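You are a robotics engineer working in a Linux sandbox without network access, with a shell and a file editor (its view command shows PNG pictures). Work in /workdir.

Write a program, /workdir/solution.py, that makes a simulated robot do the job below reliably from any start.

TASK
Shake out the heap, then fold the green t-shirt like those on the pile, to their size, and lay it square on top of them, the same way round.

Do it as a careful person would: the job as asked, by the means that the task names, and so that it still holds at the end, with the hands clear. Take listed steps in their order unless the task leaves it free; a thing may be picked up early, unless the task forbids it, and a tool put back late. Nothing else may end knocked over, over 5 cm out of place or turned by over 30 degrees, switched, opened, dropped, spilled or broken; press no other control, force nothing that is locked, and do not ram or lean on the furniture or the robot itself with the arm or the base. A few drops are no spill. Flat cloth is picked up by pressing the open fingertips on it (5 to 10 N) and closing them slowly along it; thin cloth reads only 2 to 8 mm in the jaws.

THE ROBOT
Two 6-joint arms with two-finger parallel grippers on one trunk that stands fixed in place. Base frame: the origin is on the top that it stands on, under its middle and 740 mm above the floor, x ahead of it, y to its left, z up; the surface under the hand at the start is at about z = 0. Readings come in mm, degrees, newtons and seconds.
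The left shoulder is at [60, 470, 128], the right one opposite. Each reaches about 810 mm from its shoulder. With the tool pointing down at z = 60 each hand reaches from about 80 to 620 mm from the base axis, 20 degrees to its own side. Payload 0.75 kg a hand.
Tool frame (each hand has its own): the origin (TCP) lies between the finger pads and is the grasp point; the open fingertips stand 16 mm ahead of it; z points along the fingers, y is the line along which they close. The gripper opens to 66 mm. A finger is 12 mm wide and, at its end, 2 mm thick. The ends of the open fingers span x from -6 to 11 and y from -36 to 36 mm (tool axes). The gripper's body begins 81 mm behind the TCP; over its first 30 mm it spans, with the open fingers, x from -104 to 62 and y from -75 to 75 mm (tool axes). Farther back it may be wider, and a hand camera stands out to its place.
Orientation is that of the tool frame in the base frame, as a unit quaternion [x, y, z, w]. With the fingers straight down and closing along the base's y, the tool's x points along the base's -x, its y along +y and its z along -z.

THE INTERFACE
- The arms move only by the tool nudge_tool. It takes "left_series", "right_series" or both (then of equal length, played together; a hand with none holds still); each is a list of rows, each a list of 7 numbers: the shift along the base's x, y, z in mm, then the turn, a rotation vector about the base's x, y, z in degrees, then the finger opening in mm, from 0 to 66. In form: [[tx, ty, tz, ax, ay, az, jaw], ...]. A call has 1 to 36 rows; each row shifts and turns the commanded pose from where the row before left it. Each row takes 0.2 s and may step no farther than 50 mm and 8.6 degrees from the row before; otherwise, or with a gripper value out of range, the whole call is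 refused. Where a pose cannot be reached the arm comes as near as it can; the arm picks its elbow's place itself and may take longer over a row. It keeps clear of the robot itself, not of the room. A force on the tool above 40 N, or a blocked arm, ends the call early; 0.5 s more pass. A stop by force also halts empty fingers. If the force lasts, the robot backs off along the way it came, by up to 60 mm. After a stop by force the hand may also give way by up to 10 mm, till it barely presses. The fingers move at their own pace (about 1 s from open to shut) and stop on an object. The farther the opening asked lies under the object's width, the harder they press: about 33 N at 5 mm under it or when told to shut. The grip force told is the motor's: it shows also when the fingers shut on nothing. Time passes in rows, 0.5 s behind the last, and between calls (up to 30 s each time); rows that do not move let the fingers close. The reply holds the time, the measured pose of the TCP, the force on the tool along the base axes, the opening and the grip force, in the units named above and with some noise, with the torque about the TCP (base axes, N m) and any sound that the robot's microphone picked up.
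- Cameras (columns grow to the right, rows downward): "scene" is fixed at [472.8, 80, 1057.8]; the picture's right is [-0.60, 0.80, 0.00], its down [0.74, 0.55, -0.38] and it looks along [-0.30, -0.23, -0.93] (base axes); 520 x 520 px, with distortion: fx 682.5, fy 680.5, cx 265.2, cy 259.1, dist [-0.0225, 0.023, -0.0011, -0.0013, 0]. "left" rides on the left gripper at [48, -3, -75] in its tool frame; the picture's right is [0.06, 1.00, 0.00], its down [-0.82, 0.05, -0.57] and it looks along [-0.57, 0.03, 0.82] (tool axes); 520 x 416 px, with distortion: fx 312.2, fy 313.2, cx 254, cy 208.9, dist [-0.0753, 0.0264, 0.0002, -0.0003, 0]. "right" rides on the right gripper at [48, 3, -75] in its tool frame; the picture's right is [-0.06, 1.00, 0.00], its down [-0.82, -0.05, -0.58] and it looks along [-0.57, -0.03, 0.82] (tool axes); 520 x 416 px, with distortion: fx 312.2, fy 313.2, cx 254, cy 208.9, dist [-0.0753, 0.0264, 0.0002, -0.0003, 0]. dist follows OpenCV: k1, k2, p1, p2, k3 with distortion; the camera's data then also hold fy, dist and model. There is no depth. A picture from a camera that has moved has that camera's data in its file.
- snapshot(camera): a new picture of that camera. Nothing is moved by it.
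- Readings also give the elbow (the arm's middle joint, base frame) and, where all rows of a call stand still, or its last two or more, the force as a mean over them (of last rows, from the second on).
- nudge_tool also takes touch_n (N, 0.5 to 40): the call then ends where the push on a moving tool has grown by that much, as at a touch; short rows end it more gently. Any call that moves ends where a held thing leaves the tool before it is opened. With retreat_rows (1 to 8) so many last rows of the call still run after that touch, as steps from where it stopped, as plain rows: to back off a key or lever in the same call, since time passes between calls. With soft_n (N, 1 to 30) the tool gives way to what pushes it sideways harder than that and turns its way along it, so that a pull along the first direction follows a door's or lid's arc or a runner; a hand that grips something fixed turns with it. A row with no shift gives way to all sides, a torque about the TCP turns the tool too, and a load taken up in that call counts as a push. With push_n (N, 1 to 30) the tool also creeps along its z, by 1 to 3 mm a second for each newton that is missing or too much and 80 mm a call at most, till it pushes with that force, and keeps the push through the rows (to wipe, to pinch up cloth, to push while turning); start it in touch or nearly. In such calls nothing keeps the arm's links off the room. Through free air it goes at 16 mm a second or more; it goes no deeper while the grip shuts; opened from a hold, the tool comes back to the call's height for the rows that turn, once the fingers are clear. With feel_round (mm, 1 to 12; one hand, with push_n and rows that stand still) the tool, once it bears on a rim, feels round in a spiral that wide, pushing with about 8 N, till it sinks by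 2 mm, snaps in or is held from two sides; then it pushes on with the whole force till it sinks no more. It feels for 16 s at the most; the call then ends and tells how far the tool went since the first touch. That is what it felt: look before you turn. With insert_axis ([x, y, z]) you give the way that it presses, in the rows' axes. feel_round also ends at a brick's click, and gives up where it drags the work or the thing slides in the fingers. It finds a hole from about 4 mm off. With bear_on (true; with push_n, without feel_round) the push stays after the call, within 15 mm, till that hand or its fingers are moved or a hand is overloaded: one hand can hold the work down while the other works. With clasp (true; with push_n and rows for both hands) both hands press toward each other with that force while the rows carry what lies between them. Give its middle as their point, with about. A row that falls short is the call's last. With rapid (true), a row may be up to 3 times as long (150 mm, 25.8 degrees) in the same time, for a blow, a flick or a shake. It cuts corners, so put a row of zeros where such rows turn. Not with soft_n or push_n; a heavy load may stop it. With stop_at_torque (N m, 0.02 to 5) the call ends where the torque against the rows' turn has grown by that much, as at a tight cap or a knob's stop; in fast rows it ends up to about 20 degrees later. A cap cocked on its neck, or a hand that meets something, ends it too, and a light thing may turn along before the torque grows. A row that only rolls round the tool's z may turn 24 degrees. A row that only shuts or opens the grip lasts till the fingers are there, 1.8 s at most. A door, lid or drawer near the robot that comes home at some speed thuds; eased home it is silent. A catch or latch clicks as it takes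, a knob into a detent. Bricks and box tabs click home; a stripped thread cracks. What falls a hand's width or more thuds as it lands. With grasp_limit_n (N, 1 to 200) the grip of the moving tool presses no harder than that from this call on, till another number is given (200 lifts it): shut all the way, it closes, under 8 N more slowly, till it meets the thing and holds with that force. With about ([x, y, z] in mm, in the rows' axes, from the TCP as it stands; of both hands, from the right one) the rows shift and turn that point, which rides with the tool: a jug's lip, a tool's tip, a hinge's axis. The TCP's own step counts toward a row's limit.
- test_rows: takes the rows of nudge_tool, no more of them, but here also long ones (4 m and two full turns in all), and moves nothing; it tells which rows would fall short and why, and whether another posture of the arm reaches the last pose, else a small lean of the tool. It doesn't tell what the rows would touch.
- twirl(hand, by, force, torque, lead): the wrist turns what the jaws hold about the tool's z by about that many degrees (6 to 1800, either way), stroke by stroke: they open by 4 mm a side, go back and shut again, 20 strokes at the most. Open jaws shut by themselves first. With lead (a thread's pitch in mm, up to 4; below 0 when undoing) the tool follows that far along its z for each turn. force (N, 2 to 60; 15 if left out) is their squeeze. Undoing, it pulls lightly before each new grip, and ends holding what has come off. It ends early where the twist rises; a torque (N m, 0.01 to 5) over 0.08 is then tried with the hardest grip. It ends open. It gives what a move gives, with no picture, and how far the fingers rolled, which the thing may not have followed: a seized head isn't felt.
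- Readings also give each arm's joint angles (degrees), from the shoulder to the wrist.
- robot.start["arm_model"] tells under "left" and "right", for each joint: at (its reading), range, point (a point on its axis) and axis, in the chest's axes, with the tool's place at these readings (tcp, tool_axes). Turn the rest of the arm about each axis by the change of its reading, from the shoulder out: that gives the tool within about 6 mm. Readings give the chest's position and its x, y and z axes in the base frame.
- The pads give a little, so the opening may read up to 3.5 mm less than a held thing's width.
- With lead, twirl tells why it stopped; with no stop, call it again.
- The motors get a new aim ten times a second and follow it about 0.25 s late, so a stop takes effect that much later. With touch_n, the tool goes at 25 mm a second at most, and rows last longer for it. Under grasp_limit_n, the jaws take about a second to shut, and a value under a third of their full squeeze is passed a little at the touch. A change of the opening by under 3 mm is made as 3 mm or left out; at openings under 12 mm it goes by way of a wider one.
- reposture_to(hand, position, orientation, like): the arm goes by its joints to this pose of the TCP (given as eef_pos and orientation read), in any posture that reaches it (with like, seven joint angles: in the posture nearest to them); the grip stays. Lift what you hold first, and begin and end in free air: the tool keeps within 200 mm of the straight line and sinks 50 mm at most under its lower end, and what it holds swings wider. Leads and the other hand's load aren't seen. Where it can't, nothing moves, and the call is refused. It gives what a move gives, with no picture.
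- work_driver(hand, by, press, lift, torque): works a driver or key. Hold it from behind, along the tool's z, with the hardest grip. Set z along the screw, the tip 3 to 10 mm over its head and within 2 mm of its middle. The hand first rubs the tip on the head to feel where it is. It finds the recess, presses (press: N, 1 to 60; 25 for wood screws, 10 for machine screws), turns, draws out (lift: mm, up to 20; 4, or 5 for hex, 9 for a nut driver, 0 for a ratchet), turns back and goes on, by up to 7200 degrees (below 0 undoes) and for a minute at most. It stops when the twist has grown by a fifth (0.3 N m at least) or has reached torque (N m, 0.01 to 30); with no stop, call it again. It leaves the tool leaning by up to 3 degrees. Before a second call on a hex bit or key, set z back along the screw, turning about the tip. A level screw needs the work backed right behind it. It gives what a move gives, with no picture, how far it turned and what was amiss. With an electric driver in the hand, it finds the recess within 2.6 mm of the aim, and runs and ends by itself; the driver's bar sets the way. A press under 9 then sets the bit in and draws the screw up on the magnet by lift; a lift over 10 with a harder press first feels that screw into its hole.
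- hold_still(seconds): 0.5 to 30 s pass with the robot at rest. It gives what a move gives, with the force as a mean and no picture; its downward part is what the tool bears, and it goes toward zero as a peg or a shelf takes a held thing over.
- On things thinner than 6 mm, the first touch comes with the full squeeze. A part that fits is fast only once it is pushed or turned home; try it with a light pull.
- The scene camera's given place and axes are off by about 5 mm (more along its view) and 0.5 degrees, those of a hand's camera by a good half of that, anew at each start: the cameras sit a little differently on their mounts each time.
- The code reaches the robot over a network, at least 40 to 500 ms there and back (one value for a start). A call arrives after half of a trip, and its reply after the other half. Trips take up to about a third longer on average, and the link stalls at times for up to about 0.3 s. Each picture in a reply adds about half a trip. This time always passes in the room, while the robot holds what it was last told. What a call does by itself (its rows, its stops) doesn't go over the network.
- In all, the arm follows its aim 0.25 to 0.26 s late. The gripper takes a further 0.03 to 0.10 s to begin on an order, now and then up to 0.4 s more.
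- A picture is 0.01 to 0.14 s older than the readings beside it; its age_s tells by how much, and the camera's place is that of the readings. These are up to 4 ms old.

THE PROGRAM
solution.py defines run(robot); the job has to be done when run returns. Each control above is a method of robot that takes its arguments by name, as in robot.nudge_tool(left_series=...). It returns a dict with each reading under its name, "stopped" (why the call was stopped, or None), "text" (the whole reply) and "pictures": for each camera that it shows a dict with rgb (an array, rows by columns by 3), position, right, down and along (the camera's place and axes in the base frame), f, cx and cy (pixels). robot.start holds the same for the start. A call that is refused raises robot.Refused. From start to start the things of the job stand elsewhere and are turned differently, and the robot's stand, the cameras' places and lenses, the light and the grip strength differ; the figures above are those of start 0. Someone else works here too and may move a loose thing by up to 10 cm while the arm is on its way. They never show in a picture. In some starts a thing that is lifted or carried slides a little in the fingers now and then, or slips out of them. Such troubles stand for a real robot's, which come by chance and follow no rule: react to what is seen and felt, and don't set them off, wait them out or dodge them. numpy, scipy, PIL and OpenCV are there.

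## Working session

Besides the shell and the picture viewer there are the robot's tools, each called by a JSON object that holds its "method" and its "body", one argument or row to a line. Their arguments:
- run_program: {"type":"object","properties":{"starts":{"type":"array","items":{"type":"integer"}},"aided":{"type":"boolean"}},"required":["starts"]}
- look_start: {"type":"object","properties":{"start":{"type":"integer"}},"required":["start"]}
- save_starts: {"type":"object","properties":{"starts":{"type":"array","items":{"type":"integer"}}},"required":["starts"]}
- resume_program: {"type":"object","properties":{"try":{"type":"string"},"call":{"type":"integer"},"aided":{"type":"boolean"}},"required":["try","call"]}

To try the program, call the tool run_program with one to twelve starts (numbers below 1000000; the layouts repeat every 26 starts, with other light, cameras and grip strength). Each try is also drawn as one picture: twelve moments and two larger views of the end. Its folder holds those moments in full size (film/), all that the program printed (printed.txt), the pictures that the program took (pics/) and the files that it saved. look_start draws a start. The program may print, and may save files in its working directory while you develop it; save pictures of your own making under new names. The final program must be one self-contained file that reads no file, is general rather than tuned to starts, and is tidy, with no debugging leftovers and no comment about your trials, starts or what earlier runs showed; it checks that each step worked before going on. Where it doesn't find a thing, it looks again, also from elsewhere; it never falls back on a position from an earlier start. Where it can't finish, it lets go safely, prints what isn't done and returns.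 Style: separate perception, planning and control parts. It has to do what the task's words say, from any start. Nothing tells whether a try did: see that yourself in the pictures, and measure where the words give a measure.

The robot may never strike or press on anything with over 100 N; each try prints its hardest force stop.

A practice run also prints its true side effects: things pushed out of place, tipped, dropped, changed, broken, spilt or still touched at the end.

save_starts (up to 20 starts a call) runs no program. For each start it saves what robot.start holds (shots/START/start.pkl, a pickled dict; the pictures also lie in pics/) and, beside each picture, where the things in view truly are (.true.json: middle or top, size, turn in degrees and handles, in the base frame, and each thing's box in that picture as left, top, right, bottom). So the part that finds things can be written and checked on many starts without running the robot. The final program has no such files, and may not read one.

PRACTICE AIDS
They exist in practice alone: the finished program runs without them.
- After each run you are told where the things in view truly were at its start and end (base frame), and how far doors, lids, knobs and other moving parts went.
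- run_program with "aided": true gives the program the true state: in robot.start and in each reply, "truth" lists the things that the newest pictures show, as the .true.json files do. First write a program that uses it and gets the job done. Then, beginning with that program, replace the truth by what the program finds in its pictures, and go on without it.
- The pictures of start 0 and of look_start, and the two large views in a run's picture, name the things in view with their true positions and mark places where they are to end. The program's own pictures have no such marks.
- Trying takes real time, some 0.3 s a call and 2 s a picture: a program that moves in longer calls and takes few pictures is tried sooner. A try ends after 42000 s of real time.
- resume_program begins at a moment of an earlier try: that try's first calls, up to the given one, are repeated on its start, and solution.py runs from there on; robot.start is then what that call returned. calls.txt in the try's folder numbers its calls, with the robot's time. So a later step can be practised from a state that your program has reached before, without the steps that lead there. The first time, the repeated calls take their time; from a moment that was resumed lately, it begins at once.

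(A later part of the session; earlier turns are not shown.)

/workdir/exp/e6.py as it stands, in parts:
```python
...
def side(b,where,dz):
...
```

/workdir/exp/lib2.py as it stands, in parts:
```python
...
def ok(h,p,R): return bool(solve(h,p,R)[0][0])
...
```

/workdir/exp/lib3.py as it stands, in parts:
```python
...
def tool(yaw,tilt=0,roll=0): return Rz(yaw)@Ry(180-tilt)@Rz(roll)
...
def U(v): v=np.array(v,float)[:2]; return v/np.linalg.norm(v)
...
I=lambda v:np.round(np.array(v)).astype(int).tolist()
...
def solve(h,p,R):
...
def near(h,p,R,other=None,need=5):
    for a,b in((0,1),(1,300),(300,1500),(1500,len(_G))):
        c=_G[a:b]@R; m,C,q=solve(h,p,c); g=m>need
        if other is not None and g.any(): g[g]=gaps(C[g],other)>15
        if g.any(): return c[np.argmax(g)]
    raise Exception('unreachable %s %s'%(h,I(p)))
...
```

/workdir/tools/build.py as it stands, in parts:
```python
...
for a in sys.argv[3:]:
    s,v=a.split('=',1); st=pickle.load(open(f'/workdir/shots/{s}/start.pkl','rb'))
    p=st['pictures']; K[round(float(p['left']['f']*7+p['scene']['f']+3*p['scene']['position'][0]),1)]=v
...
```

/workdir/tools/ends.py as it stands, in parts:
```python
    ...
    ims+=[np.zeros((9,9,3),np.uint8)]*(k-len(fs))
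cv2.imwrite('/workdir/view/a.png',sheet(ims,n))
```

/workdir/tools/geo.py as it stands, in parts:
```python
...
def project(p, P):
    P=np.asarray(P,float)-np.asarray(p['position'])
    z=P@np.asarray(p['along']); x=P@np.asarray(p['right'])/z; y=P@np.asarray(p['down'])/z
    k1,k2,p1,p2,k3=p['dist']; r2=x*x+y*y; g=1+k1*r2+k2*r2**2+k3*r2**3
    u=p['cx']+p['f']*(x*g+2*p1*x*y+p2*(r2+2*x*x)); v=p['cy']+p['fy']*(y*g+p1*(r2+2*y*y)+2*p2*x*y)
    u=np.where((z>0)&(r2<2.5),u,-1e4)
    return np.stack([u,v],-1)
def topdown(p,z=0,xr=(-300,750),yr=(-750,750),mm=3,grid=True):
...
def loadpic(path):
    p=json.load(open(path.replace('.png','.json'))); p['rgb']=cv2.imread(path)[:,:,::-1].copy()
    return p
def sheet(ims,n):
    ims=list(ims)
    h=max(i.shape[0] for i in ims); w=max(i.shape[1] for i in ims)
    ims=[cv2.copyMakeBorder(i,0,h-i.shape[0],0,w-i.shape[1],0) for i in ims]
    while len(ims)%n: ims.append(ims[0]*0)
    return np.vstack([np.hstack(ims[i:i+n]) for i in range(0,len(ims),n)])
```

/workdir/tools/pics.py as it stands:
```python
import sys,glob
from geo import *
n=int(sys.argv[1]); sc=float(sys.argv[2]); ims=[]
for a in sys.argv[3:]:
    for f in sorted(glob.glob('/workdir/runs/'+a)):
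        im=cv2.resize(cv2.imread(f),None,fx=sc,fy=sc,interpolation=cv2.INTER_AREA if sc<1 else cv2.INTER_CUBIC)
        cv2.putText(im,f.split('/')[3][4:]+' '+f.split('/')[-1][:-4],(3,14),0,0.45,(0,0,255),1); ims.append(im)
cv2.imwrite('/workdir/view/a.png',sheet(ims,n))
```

{"method": "run_program", "body": {
  "starts": [4,6,10,12,16,20,14,25,24,3,18,22],
  "aided": true
}}

```text
start 4: the program ran to its end; ended at 196 s after 103 calls; force stops 0; side effects: none; picture: runs/011_start4/film.png
truly, at the start (base frame, mm): green t-shirt middle [176.0, -69.0, 32.0], its own corners (two of the hem, then the upper outer ends) [[249.0, -99.0, 1.0], [181.0, -75.0, 1.0], [175.0, 42.0, 1.0], [192.0, -162.0, 1.0]], the middle of its top edge [111.0, -11.0, 5.0], 20% lying open; folded green t-shirt middle [312.0, 275.0, 39.0], turned 109.0 degrees; folded green t-shirt middle [303.0, 267.0, 18.0], turned 106.0 degrees; pile board middle [308.0, 269.0, 4.0], turned 107.0 degrees
truly, at the end (base frame, mm): green t-shirt middle [331.0, -133.0, 18.0], its own corners (two of the hem, then the upper outer ends) [[223.0, -200.0, 30.0], [208.0, -52.0, 2.0], [429.0, -98.0, 29.0], [261.0, -117.0, 16.0]], the middle of its top edge [388.0, -38.0, 1.0], 33% lying open; folded green t-shirt middle [312.0, 275.0, 39.0], turned 109.0 degrees; folded green t-shirt middle [303.0, 267.0, 18.0], turned 106.0 degrees; pile board middle [308.0, 269.0, 4.0], turned 107.0 degrees

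start 6: the program ran to its end; ended at 170 s after 78 calls; force stops 0; side effects: none; picture: runs/011_start6/film.png
truly, at the start (base frame, mm): green t-shirt middle [230.0, -170.0, 32.0], its own corners (two of the hem, then the upper outer ends) [[309.0, -176.0, 1.0], [237.0, -175.0, 1.0], [195.0, -66.0, 1.0], [274.0, -254.0, 1.0]], the middle of its top edge [150.0, -136.0, 5.0], 21% lying open; folded green t-shirt middle [288.0, 268.0, 39.0], turned 112.0 degrees; folded green t-shirt middle [280.0, 257.0, 18.0], turned 109.0 degrees; pile board middle [285.0, 261.0, 4.0], turned 110.0 degrees
truly, at the end (base frame, mm): green t-shirt middle [316.0, 279.0, 69.0], its own corners (two of the hem, then the upper outer ends) [[268.0, 209.0, 51.0], [192.0, 311.0, 51.0], [321.0, 302.0, 66.0], [331.0, 278.0, 55.0]], the middle of its top edge [217.0, 268.0, 67.0], 24% lying open; folded green t-shirt middle [288.0, 268.0, 39.0], turned 112.0 degrees; folded green t-shirt middle [280.0, 257.0, 18.0], turned 109.0 degrees; pile board middle [285.0, 261.0, 4.0], turned 110.0 degrees

start 10: the program ran to its end; ended at 155 s after 78 calls; force stops 0; side effects: none; picture: runs/011_start10/film.png
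truly, at the start (base frame, mm): green t-shirt middle [233.0, -76.0, 32.0], its own corners (two of the hem, then the upper outer ends) [[312.0, -89.0, 1.0], [239.0, -81.0, 1.0], [207.0, 31.0, 1.0], [270.0, -163.0, 1.0]], the middle of its top edge [157.0, -36.0, 5.0], 20% lying open; folded green t-shirt middle [346.0, 314.0, 39.0], turned 88.0 degrees; folded green t-shirt middle [334.0, 309.0, 18.0], turned 85.0 degrees; pile board middle [341.0, 309.0, 4.0], turned 87.0 degrees
truly, at the end (base frame, mm): green t-shirt middle [325.0, 324.0, 66.0], its own corners (two of the hem, then the upper outer ends) [[284.0, 285.0, 70.0], [321.0, 382.0, 74.0], [221.0, 332.0, 49.0], [262.0, 225.0, 16.0]], the middle of its top edge [244.0, 338.0, 57.0], 27% lying open; folded green t-shirt middle [339.0, 339.0, 39.0], turned 93.0 degrees; folded green t-shirt middle [326.0, 330.0, 18.0], turned 90.0 degrees; pile board middle [333.0, 337.0, 4.0], turned 92.0 degrees

start 12: the program crashed; ended at 160 s after 67 calls; force stops 0; side effects: none; picture: runs/011_start12/film.png
truly, at the start (base frame, mm): green t-shirt middle [187.0, -74.0, 32.0], its own corners (two of the hem, then the upper outer ends) [[266.0, -73.0, 1.0], [193.0, -78.0, 1.0], [142.0, 27.0, 1.0], [238.0, -153.0, 1.0]], the middle of its top edge [104.0, -48.0, 5.0], 21% lying open; folded green t-shirt middle [347.0, 259.0, 39.0], turned 83.0 degrees; folded green t-shirt middle [337.0, 263.0, 18.0], turned 80.0 degrees; pile board middle [341.0, 255.0, 4.0], turned 82.0 degrees
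truly, at the end (base frame, mm): green t-shirt middle [523.0, -129.0, 6.0], its own corners (two of the hem, then the upper outer ends) [[561.0, -108.0, -117.0], [528.0, -52.0, -79.0], [522.0, -104.0, 30.0], [539.0, -129.0, 40.0]], the middle of its top edge [490.0, -155.0, 23.0], 15% lying open; folded green t-shirt middle [347.0, 259.0, 39.0], turned 83.0 degrees; folded green t-shirt middle [337.0, 263.0, 18.0], turned 80.0 degrees; pile board middle [341.0, 255.0, 4.0], turned 82.0 degrees
Traceback (most recent call last):
  File "solution.py", line 190, in grab
    try: Q=pinch_pair(G,wa=wa,also=also)
           ~~~~~~~~~~^^^^^^^^^^^^^^^^^^^
  File "solution.py", line 159, in pinch_pair
    O={h:pinch_opts(h,*G[h],also=also.get(h,()),**k) for h in G}
         ~~~~~~~~~~^^^^^^^^^^^^^^^^^^^^^^^^^^^^^^^^^
  File "solution.py", line 156, in pinch_opts
    if not len(i): raise Exception('no pinch %s %s'%(h,I(g)))
                   ^^^^^^^^^^^^^^^^^^^^^^^^^^^^^^^^^^^^^^^^^^
Exception: no pinch left [599, -97]

During handling of the above exception, another exception occurred:

Traceback (most recent call last):
  File "solution.py", line 269, in run
    cross(b,v[4]); transfer(b,v[4],v[5])
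                   ~~~~~~~~^^^^^^^^^^^^^
  File "solution.py", line 257, in transfer
    grab(b,{h:(g,ang(v))},jaw=jaw,inward={h:-a},z0=25)
    ~~~~^^^^^^^^^^^^^^^^^^^^^^^^^^^^^^^^^^^^^^^^^^^^^^
  File "solution.py", line 191, in grab
    except Exception: Q=pinch_pair(G,wa=wa,also=also,lean=lean)
                        ~~~~~~~~~~^^^^^^^^^^^^^^^^^^^^^^^^^^^^^
  File "solution.py", line 159, in pinch_pair
    O={h:pinch_opts(h,*G[h],also=also.get(h,()),**k) for h in G}
         ~~~~~~~~~~^^^^^^^^^^^^^^^^^^^^^^^^^^^^^^^^^
  File "solution.py", line 156, in pinch_opts
    if not len(i): raise Exception('no pinch %s %s'%(h,I(g)))
                   ^^^^^^^^^^^^^^^^^^^^^^^^^^^^^^^^^^^^^^^^^^
Exception: no pinch left [599, -97]

start 16: the program ran to its end; ended at 199 s after 98 calls; force stops 0; side effects: none; picture: runs/011_start16/film.png
truly, at the start (base frame, mm): green t-shirt middle [183.0, -42.0, 32.0], its own corners (two of the hem, then the upper outer ends) [[262.0, -52.0, 1.0], [189.0, -47.0, 1.0], [152.0, 63.0, 1.0], [224.0, -128.0, 1.0]], the middle of its top edge [105.0, -5.0, 5.0], 21% lying open; folded green t-shirt middle [322.0, 291.0, 39.0], turned 105.0 degrees; folded green t-shirt middle [312.0, 280.0, 18.0], turned 102.0 degrees; pile board middle [318.0, 285.0, 4.0], turned 103.0 degrees
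truly, at the end (base frame, mm): green t-shirt middle [296.0, 281.0, 64.0], its own corners (two of the hem, then the upper outer ends) [[305.0, 304.0, 117.0], [181.0, 305.0, 33.0], [283.0, 167.0, 24.0], [288.0, 342.0, 64.0]], the middle of its top edge [190.0, 224.0, 55.0], 26% lying open; folded green t-shirt middle [322.0, 291.0, 39.0], turned 105.0 degrees; folded green t-shirt middle [312.0, 280.0, 18.0], turned 102.0 degrees; pile board middle [318.0, 285.0, 4.0], turned 103.0 degrees

start 20: the program crashed; ended at 100 s after 44 calls; force stops 0; side effects: tee is still touched; picture: runs/011_start20/film.png
truly, at the start (base frame, mm): green t-shirt middle [199.0, -159.0, 32.0], its own corners (two of the hem, then the upper outer ends) [[278.0, -156.0, 1.0], [206.0, -163.0, 1.0], [152.0, -60.0, 1.0], [252.0, -237.0, 1.0]], the middle of its top edge [116.0, -135.0, 5.0], 21% lying open; folded green t-shirt middle [341.0, 348.0, 39.0], turned 108.0 degrees; folded green t-shirt middle [332.0, 335.0, 18.0], turned 105.0 degrees; pile board middle [337.0, 342.0, 4.0], turned 107.0 degrees
truly, at the end (base frame, mm): green t-shirt middle [391.0, -106.0, 8.0], its own corners (two of the hem, then the upper outer ends) [[207.0, -155.0, 17.0], [245.0, 20.0, 2.0], [498.0, 84.0, 5.0], [347.0, -284.0, 5.0]], the middle of its top edge [470.0, -72.0, 12.0], 65% lying open; folded green t-shirt middle [332.0, 335.0, 18.0], turned 105.0 degrees; pile board middle [337.0, 342.0, 4.0], turned 107.0 degrees; folded green t-shirt middle [341.0, 348.0, 39.0], turned 108.0 degrees
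Traceback (most recent call last):
  File "solution.py", line 268, in run
    else: hems(b,60); sleeves(b,.35)
                      ~~~~~~~^^^^^^^
  File "solution.py", line 235, in sleeves
    carry(b,{h:o0+u0*305+v0*s*(190-220+4)},14,k); let(b,[h],park=h=='right')
    ~~~~~^^^^^^^^^^^^^^^^^^^^^^^^^^^^^^^^^^^^^^^
  File "solution.py", line 220, in carry
    R1={h:near(h,A[h][-1],R.get(h,R0[h])) for h in E}
          ~~~~^^^^^^^^^^^^^^^^^^^^^^^^^^^
  File "solution.py", line 54, in near
    raise Exception('unreachable %s %s'%(h,I(p)))
Exception: unreachable left [495, -177, 14]

start 14: the program ran to its end; ended at 152 s after 68 calls; force stops 0; side effects: none; picture: runs/011_start14/film.png
truly, at the start (base frame, mm): green t-shirt middle [297.0, -177.0, 32.0], its own corners (two of the hem, then the upper outer ends) [[371.0, -205.0, 1.0], [302.0, -183.0, 1.0], [292.0, -67.0, 1.0], [316.0, -270.0, 1.0]], the middle of its top edge [230.0, -122.0, 5.0], 21% lying open; folded green t-shirt middle [329.0, 338.0, 39.0], turned 113.0 degrees; folded green t-shirt middle [322.0, 331.0, 18.0], turned 111.0 degrees; pile board middle [326.0, 332.0, 4.0], turned 112.0 degrees
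truly, at the end (base frame, mm): green t-shirt middle [228.0, 271.0, 38.0], its own corners (two of the hem, then the upper outer ends) [[58.0, 179.0, 4.0], [154.0, 299.0, 2.0], [422.0, 375.0, 64.0], [184.0, 103.0, 11.0]], the middle of its top edge [247.0, 247.0, 62.0], 33% lying open; folded green t-shirt middle [329.0, 338.0, 39.0], turned 113.0 degrees; folded green t-shirt middle [322.0, 331.0, 18.0], turned 111.0 degrees; pile board middle [326.0, 332.0, 4.0], turned 112.0 degrees

start 25: the program ran to its end; ended at 165 s after 68 calls; force stops 0; side effects: none; picture: runs/011_start25/film.png
truly, at the start (base frame, mm): green t-shirt middle [190.0, -146.0, 32.0], its own corners (two of the hem, then the upper outer ends) [[266.0, -122.0, 1.0], [198.0, -147.0, 1.0], [119.0, -62.0, 1.0], [262.0, -207.0, 1.0]], the middle of its top edge [103.0, -144.0, 5.0], 21% lying open; folded green t-shirt middle [372.0, 315.0, 39.0], turned 95.0 degrees; folded green t-shirt middle [360.0, 308.0, 18.0], turned 92.0 degrees; pile board middle [367.0, 310.0, 4.0], turned 94.0 degrees
truly, at the end (base frame, mm): green t-shirt middle [386.0, 310.0, 71.0], its own corners (two of the hem, then the upper outer ends) [[314.0, 279.0, 51.0], [299.0, 381.0, 59.0], [378.0, 315.0, 83.0], [394.0, 343.0, 64.0]], the middle of its top edge [298.0, 314.0, 70.0], 22% lying open; folded green t-shirt middle [372.0, 315.0, 39.0], turned 95.0 degrees; folded green t-shirt middle [360.0, 308.0, 18.0], turned 92.0 degrees; pile board middle [367.0, 310.0, 4.0], turned 94.0 degrees

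start 24: the program crashed; ended at 91 s after 39 calls; force stops 0; side effects: tee on the floor; picture: runs/011_start24/film.png
truly, at the start (base frame, mm): green t-shirt middle [128.0, -160.0, 32.0], its own corners (two of the hem, then the upper outer ends) [[206.0, -174.0, 1.0], [133.0, -165.0, 1.0], [102.0, -53.0, 1.0], [164.0, -247.0, 1.0]], the middle of its top edge [51.0, -119.0, 5.0], 21% lying open; folded green t-shirt middle [363.0, 242.0, 39.0], turned 82.0 degrees; folded green t-shirt middle [353.0, 241.0, 18.0], turned 80.0 degrees; pile board middle [357.0, 238.0, 4.0], turned 81.0 degrees
truly, at the end (base frame, mm): folded green t-shirt middle [363.0, 242.0, 39.0], turned 82.0 degrees; folded green t-shirt middle [353.0, 241.0, 18.0], turned 80.0 degrees; pile board middle [357.0, 238.0, 4.0], turned 81.0 degrees
Traceback (most recent call last):
  File "solution.py", line 267, in run
    elif v[3]=='S': sleeves(b,.22); hems(b,80)
                                    ~~~~^^^^^^
  File "solution.py", line 238, in hems
    t,C,o,u,v=frame(b); n=np.array(t['neck'][:2]); u=U(n-o) if not hasattr(b,'u') else b.u
              ~~~~~^^^
  File "solution.py", line 214, in frame
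    t=b.tee(); C=np.array(t['own_corners'])[:,:2]; o=C[:2].mean(0); v=U(C[1]-C[0]); v=v*np.sign(v[1]); u=np.array([v[1],-v[0]])
  File "solution.py", line 81, in tee
    def tee(s): return [t for t in s.truth if t['name']=='green t-shirt'][0]
                       ~~~~~~~~~~~~~~~~~~~~~~~~~~~~~~~~~~~~~~~~~~~~~~~~~~^^^
IndexError: list index out of range

start 3: the program ran to its end; ended at 219 s after 98 calls; force stops 0; side effects: none; picture: runs/011_start3/film.png
truly, at the start (base frame, mm): green t-shirt middle [308.0, -178.0, 32.0], its own corners (two of the hem, then the upper outer ends) [[387.0, -178.0, 1.0], [315.0, -182.0, 1.0], [265.0, -77.0, 1.0], [358.0, -258.0, 1.0]], the middle of its top edge [226.0, -151.0, 5.0], 21% lying open; folded green t-shirt middle [341.0, 308.0, 39.0], turned 98.0 degrees; folded green t-shirt middle [329.0, 297.0, 18.0], turned 96.0 degrees; pile board middle [336.0, 303.0, 4.0], turned 97.0 degrees
truly, at the end (base frame, mm): green t-shirt middle [219.0, -157.0, 26.0], its own corners (two of the hem, then the upper outer ends) [[264.0, -227.0, 7.0], [220.0, -154.0, 11.0], [274.0, -128.0, 16.0], [203.0, -99.0, 53.0]], the middle of its top edge [191.0, -117.0, 33.0], 16% lying open; folded green t-shirt middle [341.0, 308.0, 39.0], turned 98.0 degrees; folded green t-shirt middle [329.0, 297.0, 18.0], turned 96.0 degrees; pile board middle [336.0, 303.0, 4.0], turned 97.0 degrees

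start 18: the program crashed; ended at 138 s after 72 calls; force stops 0; side effects: tee on the floor; picture: runs/011_start18/film.png
truly, at the start (base frame, mm): green t-shirt middle [220.0, -56.0, 32.0], its own corners (two of the hem, then the upper outer ends) [[296.0, -80.0, 1.0], [225.0, -62.0, 1.0], [209.0, 54.0, 1.0], [244.0, -147.0, 1.0]], the middle of its top edge [150.0, -5.0, 5.0], 21% lying open; folded green t-shirt middle [316.0, 279.0, 39.0], turned 106.0 degrees; folded green t-shirt middle [307.0, 270.0, 18.0], turned 103.0 degrees; pile board middle [312.0, 273.0, 4.0], turned 105.0 degrees
truly, at the end (base frame, mm): green t-shirt middle [746.0, -145.0, -724.0], its own corners (two of the hem, then the upper outer ends) [[776.0, -65.0, -726.0], [557.0, -35.0, -714.0], [693.0, -71.0, -739.0], [882.0, -121.0, -739.0]], the middle of its top edge [795.0, -281.0, -738.0], 35% lying open; folded green t-shirt middle [316.0, 279.0, 39.0], turned 106.0 degrees; folded green t-shirt middle [307.0, 270.0, 18.0], turned 103.0 degrees; pile board middle [312.0, 273.0, 4.0], turned 105.0 degrees
Traceback (most recent call last):
  File "solution.py", line 190, in grab
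    try: Q=pinch_pair(G,wa=wa,also=also)
           ~~~~~~~~~~^^^^^^^^^^^^^^^^^^^
  File "solution.py", line 159, in pinch_pair
    O={h:pinch_opts(h,*G[h],also=also.get(h,()),**k) for h in G}
         ~~~~~~~~~~^^^^^^^^^^^^^^^^^^^^^^^^^^^^^^^^^
  File "solution.py", line 156, in pinch_opts
    if not len(i): raise Exception('no pinch %s %s'%(h,I(g)))
                   ^^^^^^^^^^^^^^^^^^^^^^^^^^^^^^^^^^^^^^^^^^
Exception: no pinch left [606, -167]

During handling of the above exception, another exception occurred:

Traceback (most recent call last):
  File "solution.py", line 269, in run
    cross(b,v[4]); transfer(b,v[4],v[5])
                   ~~~~~~~~^^^^^^^^^^^^^
  File "solution.py", line 257, in transfer
    grab(b,{h:(g,ang(v))},jaw=jaw,inward={h:-a},z0=25)
    ~~~~^^^^^^^^^^^^^^^^^^^^^^^^^^^^^^^^^^^^^^^^^^^^^^
  File "solution.py", line 191, in grab
    except Exception: Q=pinch_pair(G,wa=wa,also=also,lean=lean)
                        ~~~~~~~~~~^^^^^^^^^^^^^^^^^^^^^^^^^^^^^
  File "solution.py", line 159, in pinch_pair
    O={h:pinch_opts(h,*G[h],also=also.get(h,()),**k) for h in G}
         ~~~~~~~~~~^^^^^^^^^^^^^^^^^^^^^^^^^^^^^^^^^
  File "solution.py", line 156, in pinch_opts
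    if not len(i): raise Exception('no pinch %s %s'%(h,I(g)))
                   ^^^^^^^^^^^^^^^^^^^^^^^^^^^^^^^^^^^^^^^^^^
Exception: no pinch left [606, -167]

start 22: the program ran to its end; ended at 223 s after 98 calls; force stops 0; side effects: none; picture: runs/011_start22/film.png
truly, at the start (base frame, mm): green t-shirt middle [232.0, -160.0, 32.0], its own corners (two of the hem, then the upper outer ends) [[311.0, -158.0, 1.0], [238.0, -164.0, 1.0], [185.0, -60.0, 1.0], [284.0, -239.0, 1.0]], the middle of its top edge [148.0, -135.0, 5.0], 20% lying open; folded green t-shirt middle [408.0, 308.0, 39.0], turned 87.0 degrees; folded green t-shirt middle [398.0, 305.0, 18.0], turned 84.0 degrees; pile board middle [402.0, 304.0, 4.0], turned 85.0 degrees
truly, at the end (base frame, mm): green t-shirt middle [413.0, -75.0, 14.0], its own corners (two of the hem, then the upper outer ends) [[564.0, -114.0, -10.0], [340.0, -212.0, 2.0], [423.0, -6.0, 28.0], [406.0, -64.0, 33.0]], the middle of its top edge [390.0, -40.0, 6.0], 32% lying open; folded green t-shirt middle [408.0, 308.0, 39.0], turned 87.0 degrees; folded green t-shirt middle [398.0, 305.0, 18.0], turned 84.0 degrees; pile board middle [402.0, 304.0, 4.0], turned 85.0 degrees
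```

```bash
cd /workdir/tools && cat > seq.py <<'E'
"""seq.py mm run first count starts...: one row of rectified scene pictures per start"""
import sys,glob
from geo import *
mm=float(sys.argv[1]); run=sys.argv[2]; a,k=int(sys.argv[3]),int(sys.argv[4]); ims=[]
for st in sys.argv[5:]:
    fs=[f for f in sorted(glob.glob(f'/workdir/runs/{run}_start{st}/pics/*scene.png')) if '/000_' not in f][a:a+k]
    for f in fs:
        im=topdown(loadpic(f),xr=(20,560),yr=(-160,400) if int(st)%26 in(1,7,8,15,19,21) else (-400,160),mm=mm,grid=False)
        cv2.putText(im,'%s %s'%(st,f.split('/')[-1][:3]),(3,14),0,0.5,(0,0,255),1); ims.append(im)
    ims+=[np.zeros((9,9,3),np.uint8)]*(k-len(fs))
cv2.imwrite('/workdir/view/a.png',sheet(ims,k))
E
python seq.py 2.6 011 0 5 4 6 10 12 16 20 && cp ../view/a.png ../view/b.png && python seq.py 2.6 011 0 5 14 25 24 3 18 22; grep -H -e '!' -e MISS ../runs/011*/log.txt | cut -c 13-150
```

```text
start10/log.txt:     ! the right upper arm leant on something, up to 14 N
start10/log.txt:     ! stopped in row 6 (right hand): the arm was blocked; the commanded pose is now the measured one
start10/log.txt:MISS ['right']
start10/log.txt:MISS ['right']
start12/log.txt:MISS ['left', 'right']
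start12/log.txt:MISS ['left']
start12/log.txt:     ! left hand out of reach, approached as far as the arm can: row 1 (row 1: the arm is stretched; short by 0.0 mm and 4
start14/log.txt:     ! stopped in row 4 (left hand): the held thing left the tool; the commanded pose is now the measured one
start16/log.txt:MISS ['right']
start16/log.txt:MISS ['right']
start16/log.txt:MISS ['right']
start16/log.txt:MISS ['right']
start16/log.txt:MISS ['left']
start16/log.txt:MISS ['left']
start18/log.txt:     ! stopped in row 4 (right hand): the held thing left the tool; the commanded pose is now the measured one
start18/log.txt:MISS ['right']
start18/log.txt:MISS ['left']
start18/log.txt:MISS ['left']
start20/log.txt:MISS ['left', 'right']
start20/log.txt:MISS ['right']
start22/log.txt:MISS ['right']
start22/log.txt:MISS ['right']
start22/log.txt:MISS ['left']
start22/log.txt:MISS ['left']
start22/log.txt:MISS ['left']
start22/log.txt:MISS ['left']
start3/log.txt:MISS ['right']
start3/log.txt:MISS ['right']
start3/log.txt:MISS ['left']
start3/log.txt:MISS ['left']
start3/log.txt:MISS ['left']
start3/log.txt:MISS ['left']
start4/log.txt:MISS ['right']
start4/log.txt:MISS ['left']
start4/log.txt:MISS ['left']
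start4/log.txt:MISS ['right']
start4/log.txt:MISS ['right']
start4/log.txt:MISS ['left']
start4/log.txt:MISS ['left']
start6/log.txt:MISS ['left', 'right']
start6/log.txt:MISS ['left', 'right']
```

View /workdir/view/b.png

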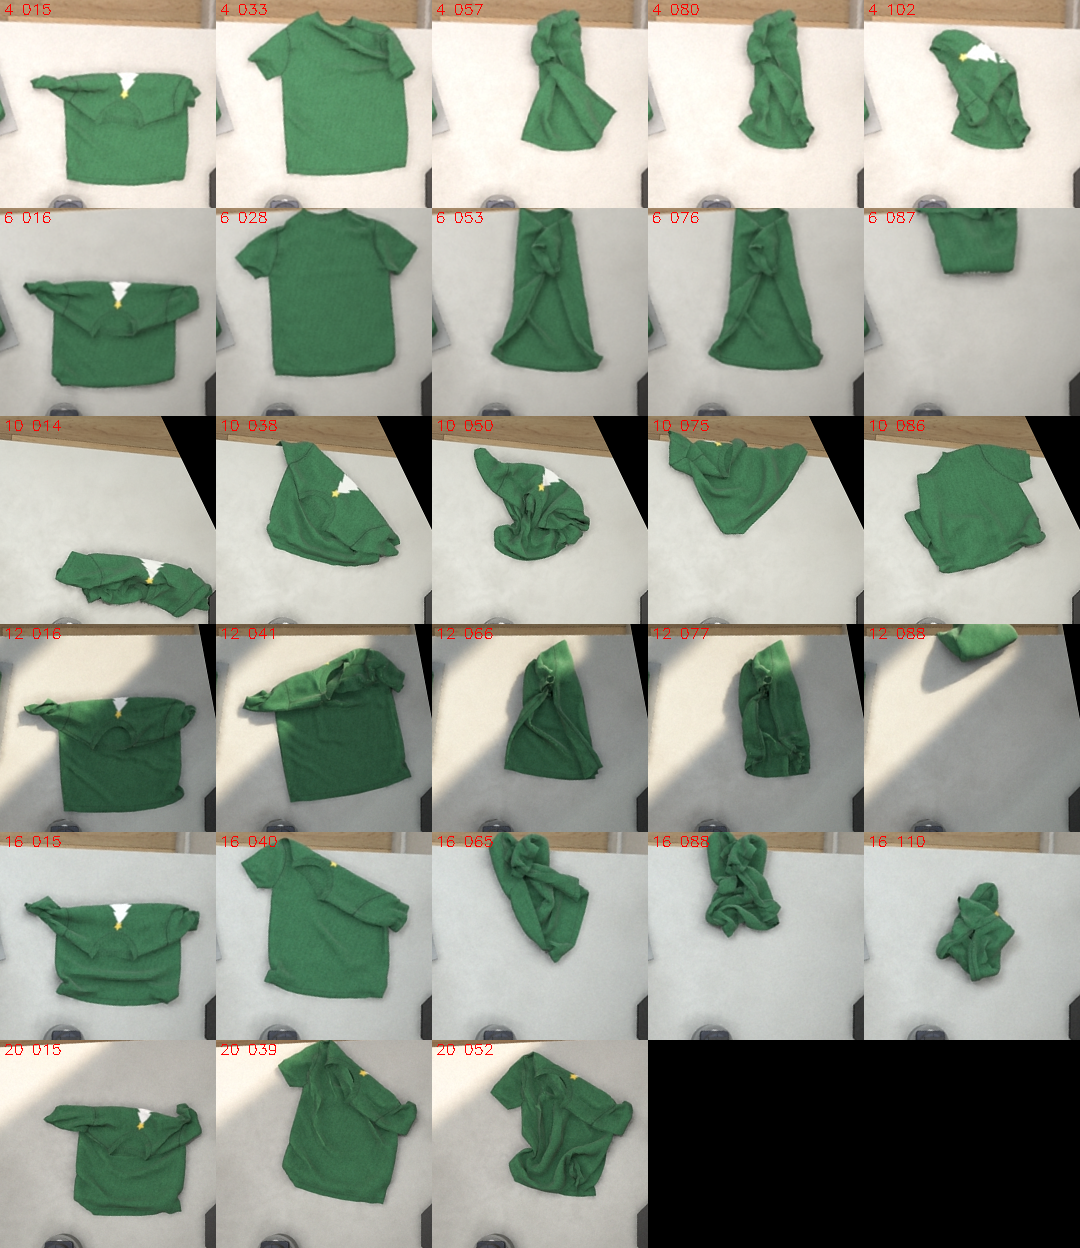

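View /workdir/view/a.png

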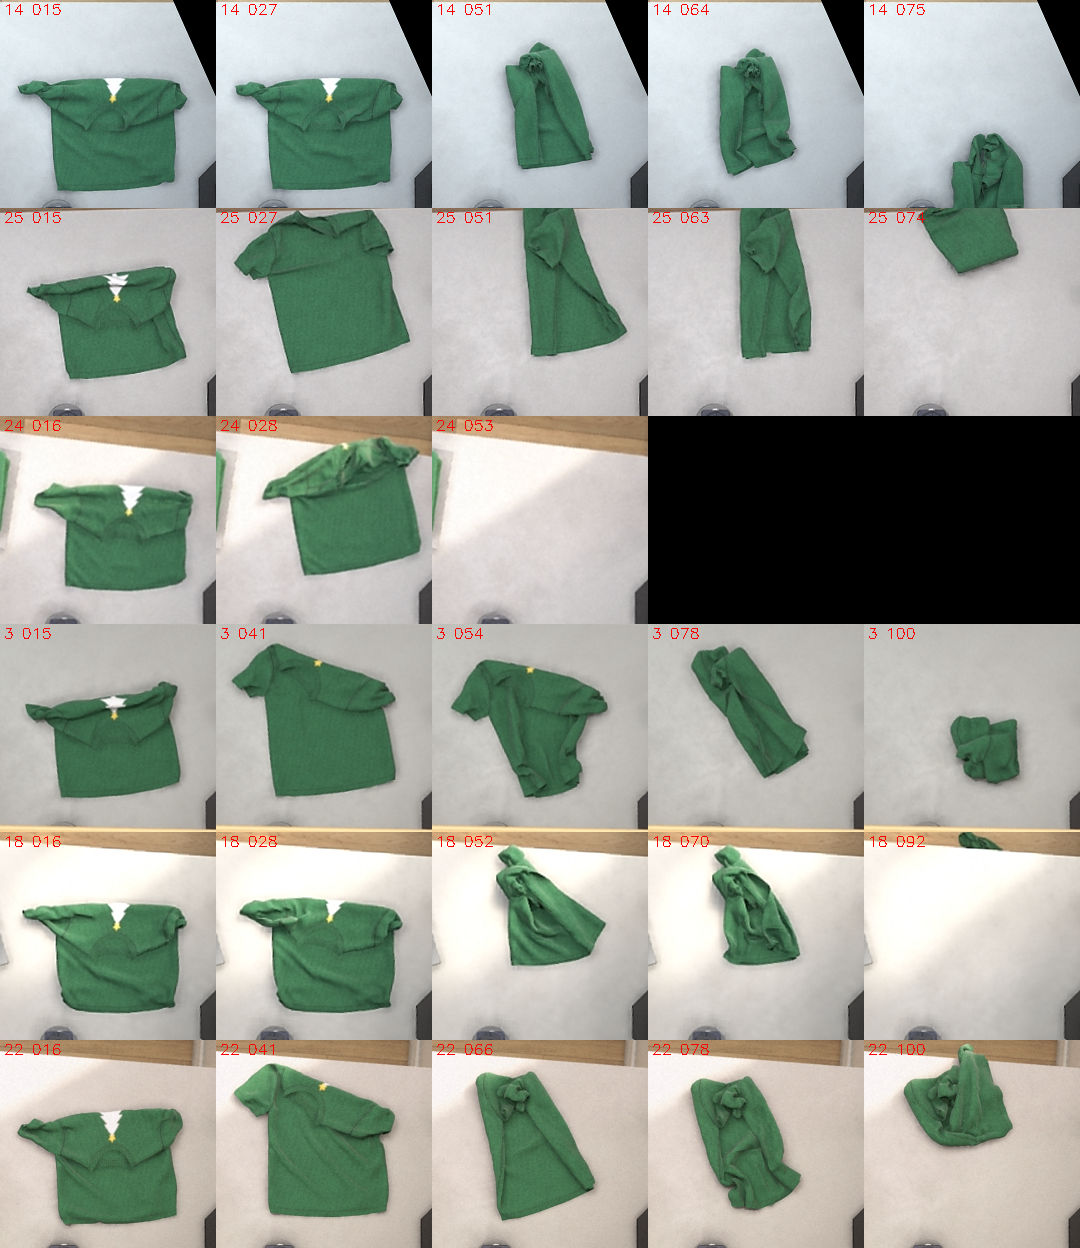

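```bash
cd /workdir/tools && python - <<'E'
import glob,cv2
from geo import *
ims=[]
for s in (6,25):
    fs=sorted(glob.glob(f'/workdir/runs/011_start{s}/pics/*scene.png'))
    ims.append(topdown(loadpic(fs[2]),xr=(80,620),yr=(-400,140),mm=1.4))
    ims.append(topdown(loadpic(fs[-3]),xr=(200,620),yr=(-330,90),mm=1.1))
    ims.append(topdown(loadpic(fs[-2]),z=250,xr=(40,460),yr=(70,490),mm=1.1,grid=False))
    ims.append(topdown(loadpic(fs[-1]),z=60,xr=(120,540),yr=(90,510),mm=1.1))
cv2.imwrite('/workdir/view/a.png',sheet(ims,4))
E
grep -v tee ../runs/011_start6/log.txt | tail -n 52 | cut -c1-140 | grep -v -e ^pre -e ^done; grep tee ../runs/011_start6/log.txt | sed -n '12p'; grep -B3 -A1 '!' ../runs/011_start10/log.txt | cut -c1-140
```

```text
['v3', '95', '24', 'S', 'h', 'e']
  pair [-72.  10.   0.] [-60.   5.   0.]
shut #4 t12.0 w308 | l [199, -81, 2] c[199, -79, 2] F[-2, 8, 8] w4.3 | r [267, -242, 5] c[268, -243, 6] F[0, 1, 9] w4.2
up #5 t17.1 w448 | l [271, 64, 376] c[270, 78, 390] F[4, -8, 5] w4.2 | r [269, -314, 381] c[270, -318, 390] F[0, 4, -2] w3.5
shaken #6 t20.6 w547 | l [268, 67, 389] c[270, 78, 400] F[-4, 2, -7] w4.2 | r [271, -316, 397] c[270, -318, 400] F[-3, 1, -6] w3.5
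laid #7 t27.3 w689 | l [344, 75, 7] c[352, 78, 14] F[-4, 3, 4] w4.2 | r [342, -316, 10] c[352, -318, 14] F[-4, 0, 2] w2.0
  pair [-84.  25.   0.] [90. 10.  0.]
shut #15 t44.4 w932 | l [256, -36, 4] c[252, -36, 3] F[-2, 6, 8] w2.0 | r [259, -220, 6] c[259, -219, 6] F[1, -1, 10] w4.7
carried #16 t48.1 w1008 | l [519, -22, 5] c[525, -17, 10] F[-11, 7, 7] w2.0 | r [525, -212, 4] c[533, -213, 10] F[-8, -2, 5] w2.3
  single [array([-72.,  10.,   0.])]
shut #24 t61.5 w1121 | l [437, 74, 2] c[435, 80, 1] F[-2, 2, 10] w4.2
carried #26 t65.4 w1199 | l [454, -147, 8] c[450, -149, 14] F[-6, 12, 6] w4.2
  single [array([84., 10.,  0.])]
shut #33 t83.2 w1382 | r [453, -341, 3] c[456, -341, 3] F[0, 0, 9] w3.4
carried #35 t87.1 w1448 | r [446, -104, 14] c[446, -97, 14] F[-5, -7, 7] w3.0
  pair [ 0. 10.  0.] [ 6. 10.  0.]
shut #43 t99.4 w1581 | l [269, -10, 2] c[266, 0, 2] F[-1, -1, 6] w0.0 | r [238, -254, 3] c[240, -253, 3] F[0, 0, 1] w0.0
MISS ['left', 'right']
reshut #48 t105.4 w1743 | l [272, -15, 3] c[266, -8, 2] F[-3, 6, 10] w0.0 | r [240, -245, 5] c[239, -245, 5] F[-1, -1, 10] w0.0
MISS ['left', 'right']
reshut #53 t112.5 w1943 | l [274, -23, 3] c[267, -16, 2] F[-2, 2, 9] w0.0 | r [240, -237, 6] c[239, -237, 5] F[-1, 1, 9] w0.0
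carried #54 t115.3 w2003 | l [258, -99, 3] c[250, -92, 12] F[1, -5, 3] w0.0 | r [253, -180, 9] c[255, -176, 12] F[0, 0, 2] w0.0
  pair [-84.  35.   0.] [90. 10.  0.]
shut #62 t134.4 w2221 | l [192, -73, 3] c[185, -71, 0] F[-2, 6, 9] w4.0 | r [194, -219, 5] c[193, -216, 6] F[-2, -2, 9] w1.8
carried #63 t138.8 w2316 | l [565, -40, 11] c[564, -36, 24] F[-11, 7, 1] w4.0 | r [568, -201, 12] c[574, -196, 24] F[-9, -5, 1] w1.7
crossed #63 t138.8 w2316 | l [565, -40, 11] c[564, -36, 24] F[-11, 7, 1] w4.0 | r [568, -201, 12] c[574, -196, 24] F[-9, -5, 1] w1.7
corners [[586, -220], [549, 33], [384, -44], [389, -218]]
  single [array([-84.,  35.,   0.])]
shut #71 t153.6 w2492 | l [412, -129, 12] c[401, -127, 10] F[-6, 10, 7] w8.5
over #72 t159.0 w2611 | l [193, 218, 288] c[182, 225, 289] F[3, -3, 3] w7.7 | r [340, -440, 228] c[340, -440, 230] F[4, 1, 1] w65.9
laid #74 t163.1 w2683 | l [377, 296, 66] c[380, 305, 66] F[-8, 1, 7] w8.1 | r [340, -440, 228] c[340, -440, 230] F[4, 1, 1] w65.9
     tee [[163, -285, 2], [124, 3, 2], [431, 97, 1], [457, -351, 1]] [540, -117, 3] 0.94 top 23.0
     tee [[293, -315, 105], [321, -28, 91], [282, 77, 358], [258, -321, 353]] [271, -144, 270] 0.17 top 390.0
shaken #6 t13.7 w295 | l [269, 72, 391] c[270, 78, 400] F[-3, 3, -6] w2.3 | r [268, -312, 391] c[270, -318, 400] F[-2, 0, -7] w4.1
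     tee [[283, -312, 115], [289, -14, 100], [278, 82, 369], [256, -319, 363]] [268, -142, 281] 0.15 top 401.0
     ! the right upper arm leant on something, up to 14 N
     ! stopped in row 6 (right hand): the arm was blocked; the commanded pose is now the measured one
laid #7 t15.4 w349 | l [145, 73, 335] c[145, 73, 335] F[0, 4, -4] w2.3 | r [143, -317, 339] c[143, -317, 339] F[-1, 0, -4] w3.9
```

View /workdir/view/a.png

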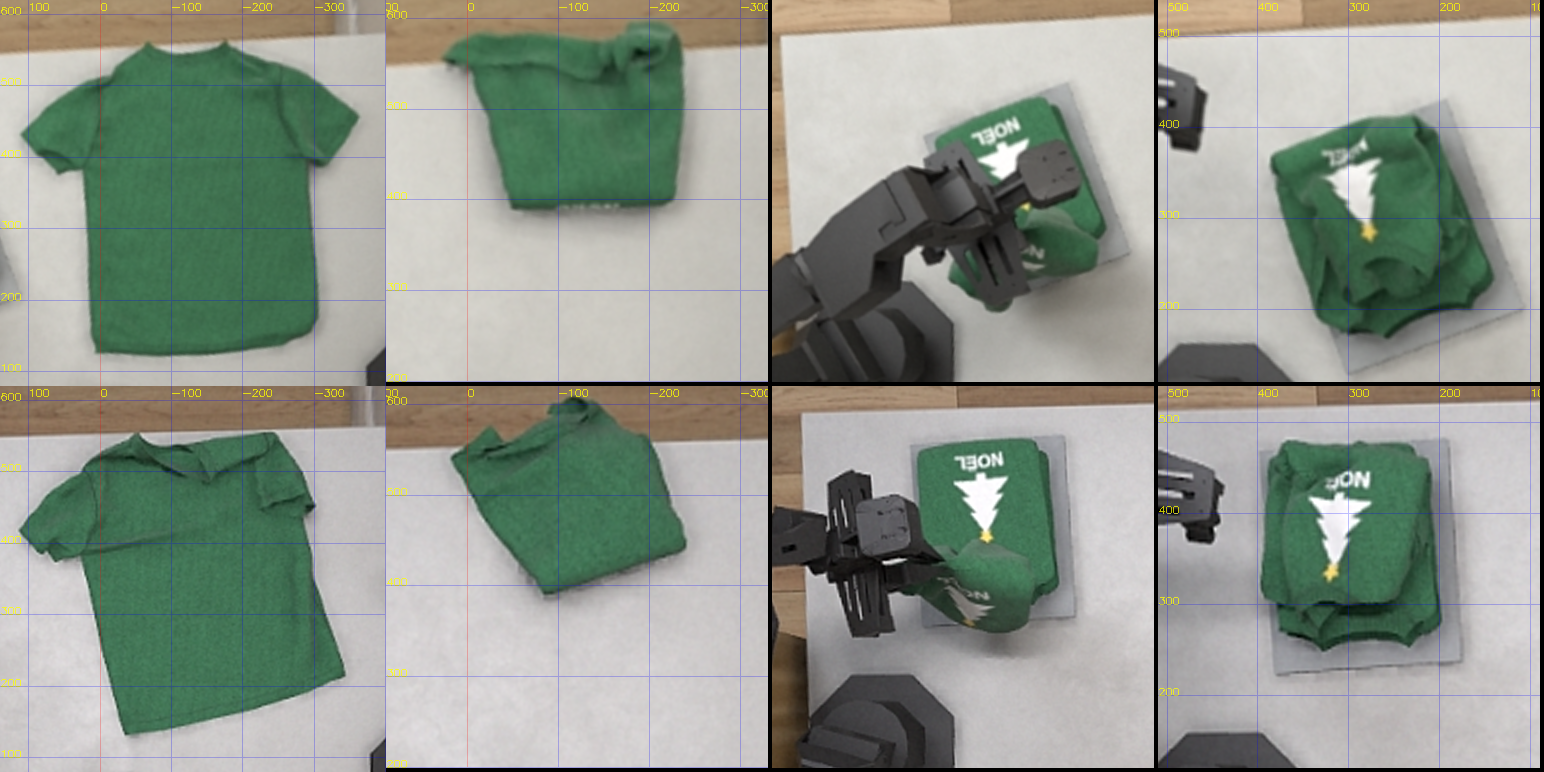

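```bash
cd /workdir
cd tools; python pics.py 4 0.6 '011_start10/pics/*scene.png'; cat ../runs/011_start10/printed.txt | head; python - <<'E'
import pickle,numpy as np
from geo import *
exec(open('/workdir/exp/lib3.py').read().replace('def U(','def U_('))
for t in (10,2,-5):
    m,C,q=solve('right',[143,-317,339],near('right',np.array([143,-317,339.]),tool(70,t))); print(m,I(C[0,12]),I(q[0]))
for s in range(26):
    p=pickle.load(open(f'/workdir/shots/{s}/start.pkl','rb'))['pictures']['scene']; sg=1 if s in(1,7,8,15,19,21) else -1
    X,Y=np.meshgrid(np.arange(50,510,10),sg*np.arange(-120,370,10)); uv=project(p,np.stack([X,Y,0*X],-1)); ok=((uv>0)&(uv<520)).all(-1)
    print(s,round(ok.mean(),2),end='; ')
E
```

```text
[6.86718009] [-64, -505, 405] [16, -36, 105, 39, 115, -52]
[5.20419363] [-40, -507, 415] [20, -32, 102, 37, 118, -34]
[9.79465398] [-36, -502, 417] [18, -31, 102, 39, 120, -36]
0 0.97; 1 1.0; 2 1.0; 3 1.0; 4 1.0; 5 1.0; 6 1.0; 7 1.0; 8 1.0; 9 1.0; 10 0.97; 11 1.0; 12 1.0; 13 1.0; 14 0.99; 15 1.0; 16 1.0; 17 1.0; 18 1.0; 19 1.0; 20 1.0; 21 1.0; 22 1.0; 23 1.0; 24 1.0; 25 1.0; 
```

View /workdir/view/a.png

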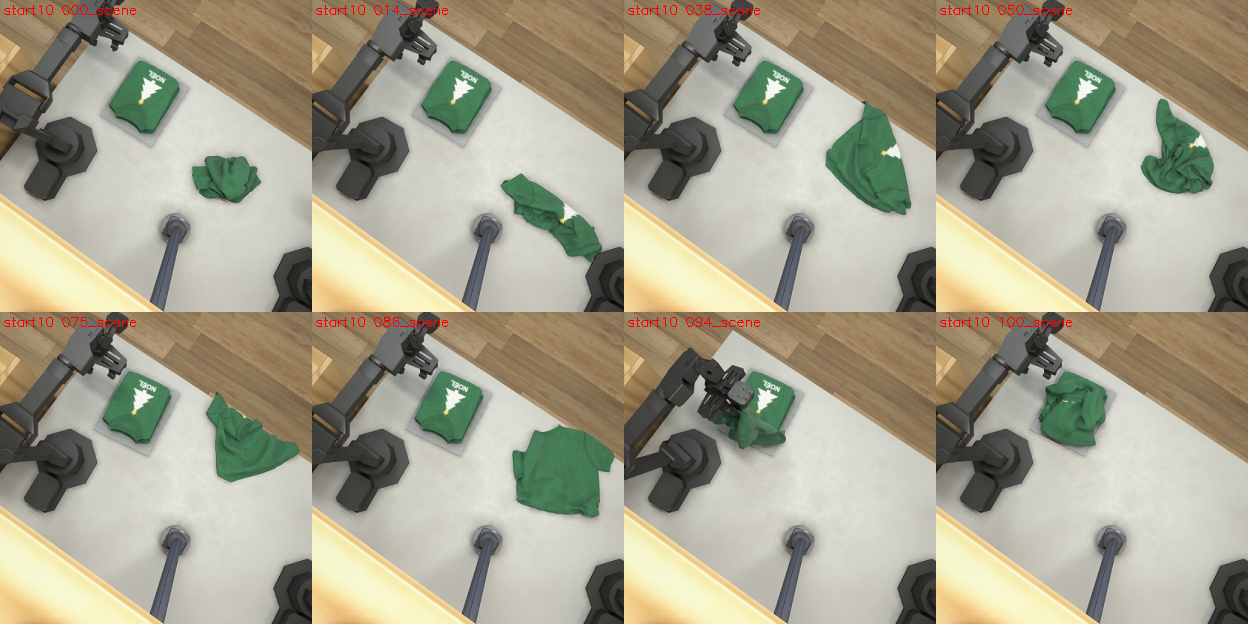

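{"method": "save_starts", "body": {
  "starts": [26,27,28,29,30,31,32,33,34,35,36,37,38,39,40,41,42,43,44,45]
}}

```text
shots/26: start.pkl, pics/000_scene.true.json, pics/000_right.true.json, pics/000_left.true.json
shots/27: start.pkl, pics/000_scene.true.json, pics/000_right.true.json, pics/000_left.true.json
shots/28: start.pkl, pics/000_scene.true.json, pics/000_right.true.json, pics/000_left.true.json
shots/29: start.pkl, pics/000_scene.true.json, pics/000_right.true.json, pics/000_left.true.json
shots/30: start.pkl, pics/000_scene.true.json, pics/000_right.true.json, pics/000_left.true.json
shots/31: start.pkl, pics/000_scene.true.json, pics/000_right.true.json, pics/000_left.true.json
shots/32: start.pkl, pics/000_scene.true.json, pics/000_right.true.json, pics/000_left.true.json
shots/33: start.pkl, pics/000_scene.true.json, pics/000_right.true.json, pics/000_left.true.json
shots/34: start.pkl, pics/000_scene.true.json, pics/000_right.true.json, pics/000_left.true.json
shots/35: start.pkl, pics/000_scene.true.json, pics/000_right.true.json, pics/000_left.true.json
shots/36: start.pkl, pics/000_scene.true.json, pics/000_right.true.json, pics/000_left.true.json
shots/37: start.pkl, pics/000_scene.true.json, pics/000_right.true.json, pics/000_left.true.json
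shots/38: start.pkl, pics/000_scene.true.json, pics/000_right.true.json, pics/000_left.true.json
shots/39: start.pkl, pics/000_scene.true.json, pics/000_right.true.json, pics/000_left.true.json
shots/40: start.pkl, pics/000_scene.true.json, pics/000_right.true.json, pics/000_left.true.json
shots/41: start.pkl, pics/000_scene.true.json, pics/000_right.true.json, pics/000_left.true.json
shots/42: start.pkl, pics/000_scene.true.json, pics/000_right.true.json, pics/000_left.true.json
shots/43: start.pkl, pics/000_scene.true.json, pics/000_right.true.json, pics/000_left.true.json
shots/44: start.pkl, pics/000_scene.true.json, pics/000_right.true.json, pics/000_left.true.json
shots/45: start.pkl, pics/000_scene.true.json, pics/000_right.true.json, pics/000_left.true.json
```

```bash
cd /workdir/tools; python - <<'E'
import pickle,numpy as np,cv2
from geo import *
ims=[]
for s in range(26,46):
    p=pickle.load(open(f'/workdir/shots/{s}/start.pkl','rb'))['pictures']['scene']; sg=1 if s%26 in(1,7,8,15,19,21) else -1
    X,Y=np.meshgrid(np.arange(50,510,10),sg*np.arange(-120,370,10)); uv=project(p,np.stack([X,Y,0*X],-1)); ok=((uv>0)&(uv<520)).all(-1)
    print(s,round(p['f']),[round(v) for v in p['position']],round(ok.mean(),2),end='; ')
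    im=topdown(p,xr=(-300,700),yr=(-750,750),mm=4.4); cv2.putText(im,str(s),(20,30),0,.6,(0,0,255),2); ims.append(im)
cv2.imwrite('../view/a.png',sheet(ims,4))
E
ls ../runs/011_start10/film
```

```text
26 682 [232, 418, 1018] 0.93; 27 422 [-74, 69, 1082] 1.0; 28 584 [238, -239, 1038] 0.72; 29 523 [101, -64, 904] 1.0; 30 372 [-4, 90, 1115] 1.0; 31 649 [68, 39, 1149] 0.95; 32 580 [48, -104, 929] 1.0; 33 461 [124, 108, 1110] 1.0; 34 401 [114, -66, 1140] 1.0; 35 380 [40, 76, 1126] 1.0; 36 439 [-13, -37, 1089] 1.0; 37 468 [31, 242, 1068] 1.0; 38 384 [65, 15, 1123] 1.0; 39 438 [40, 214, 1038] 1.0; 40 682 [94, -167, 1114] 1.0; 41 387 [-48, -122, 1123] 1.0; 42 502 [55, -107, 914] 1.0; 43 389 [66, 116, 1099] 1.0; 44 682 [524, 35, 1058] 0.94; 45 494 [52, -106, 1157] 1.0; 00_0s.png
01_21s.png
02_26s.png
03_45s.png
04_56s.png
05_68s.png
06_80s.png
07_100s.png
08_117s.png
09_135s.png
10_146s.png
11_155s.png
```

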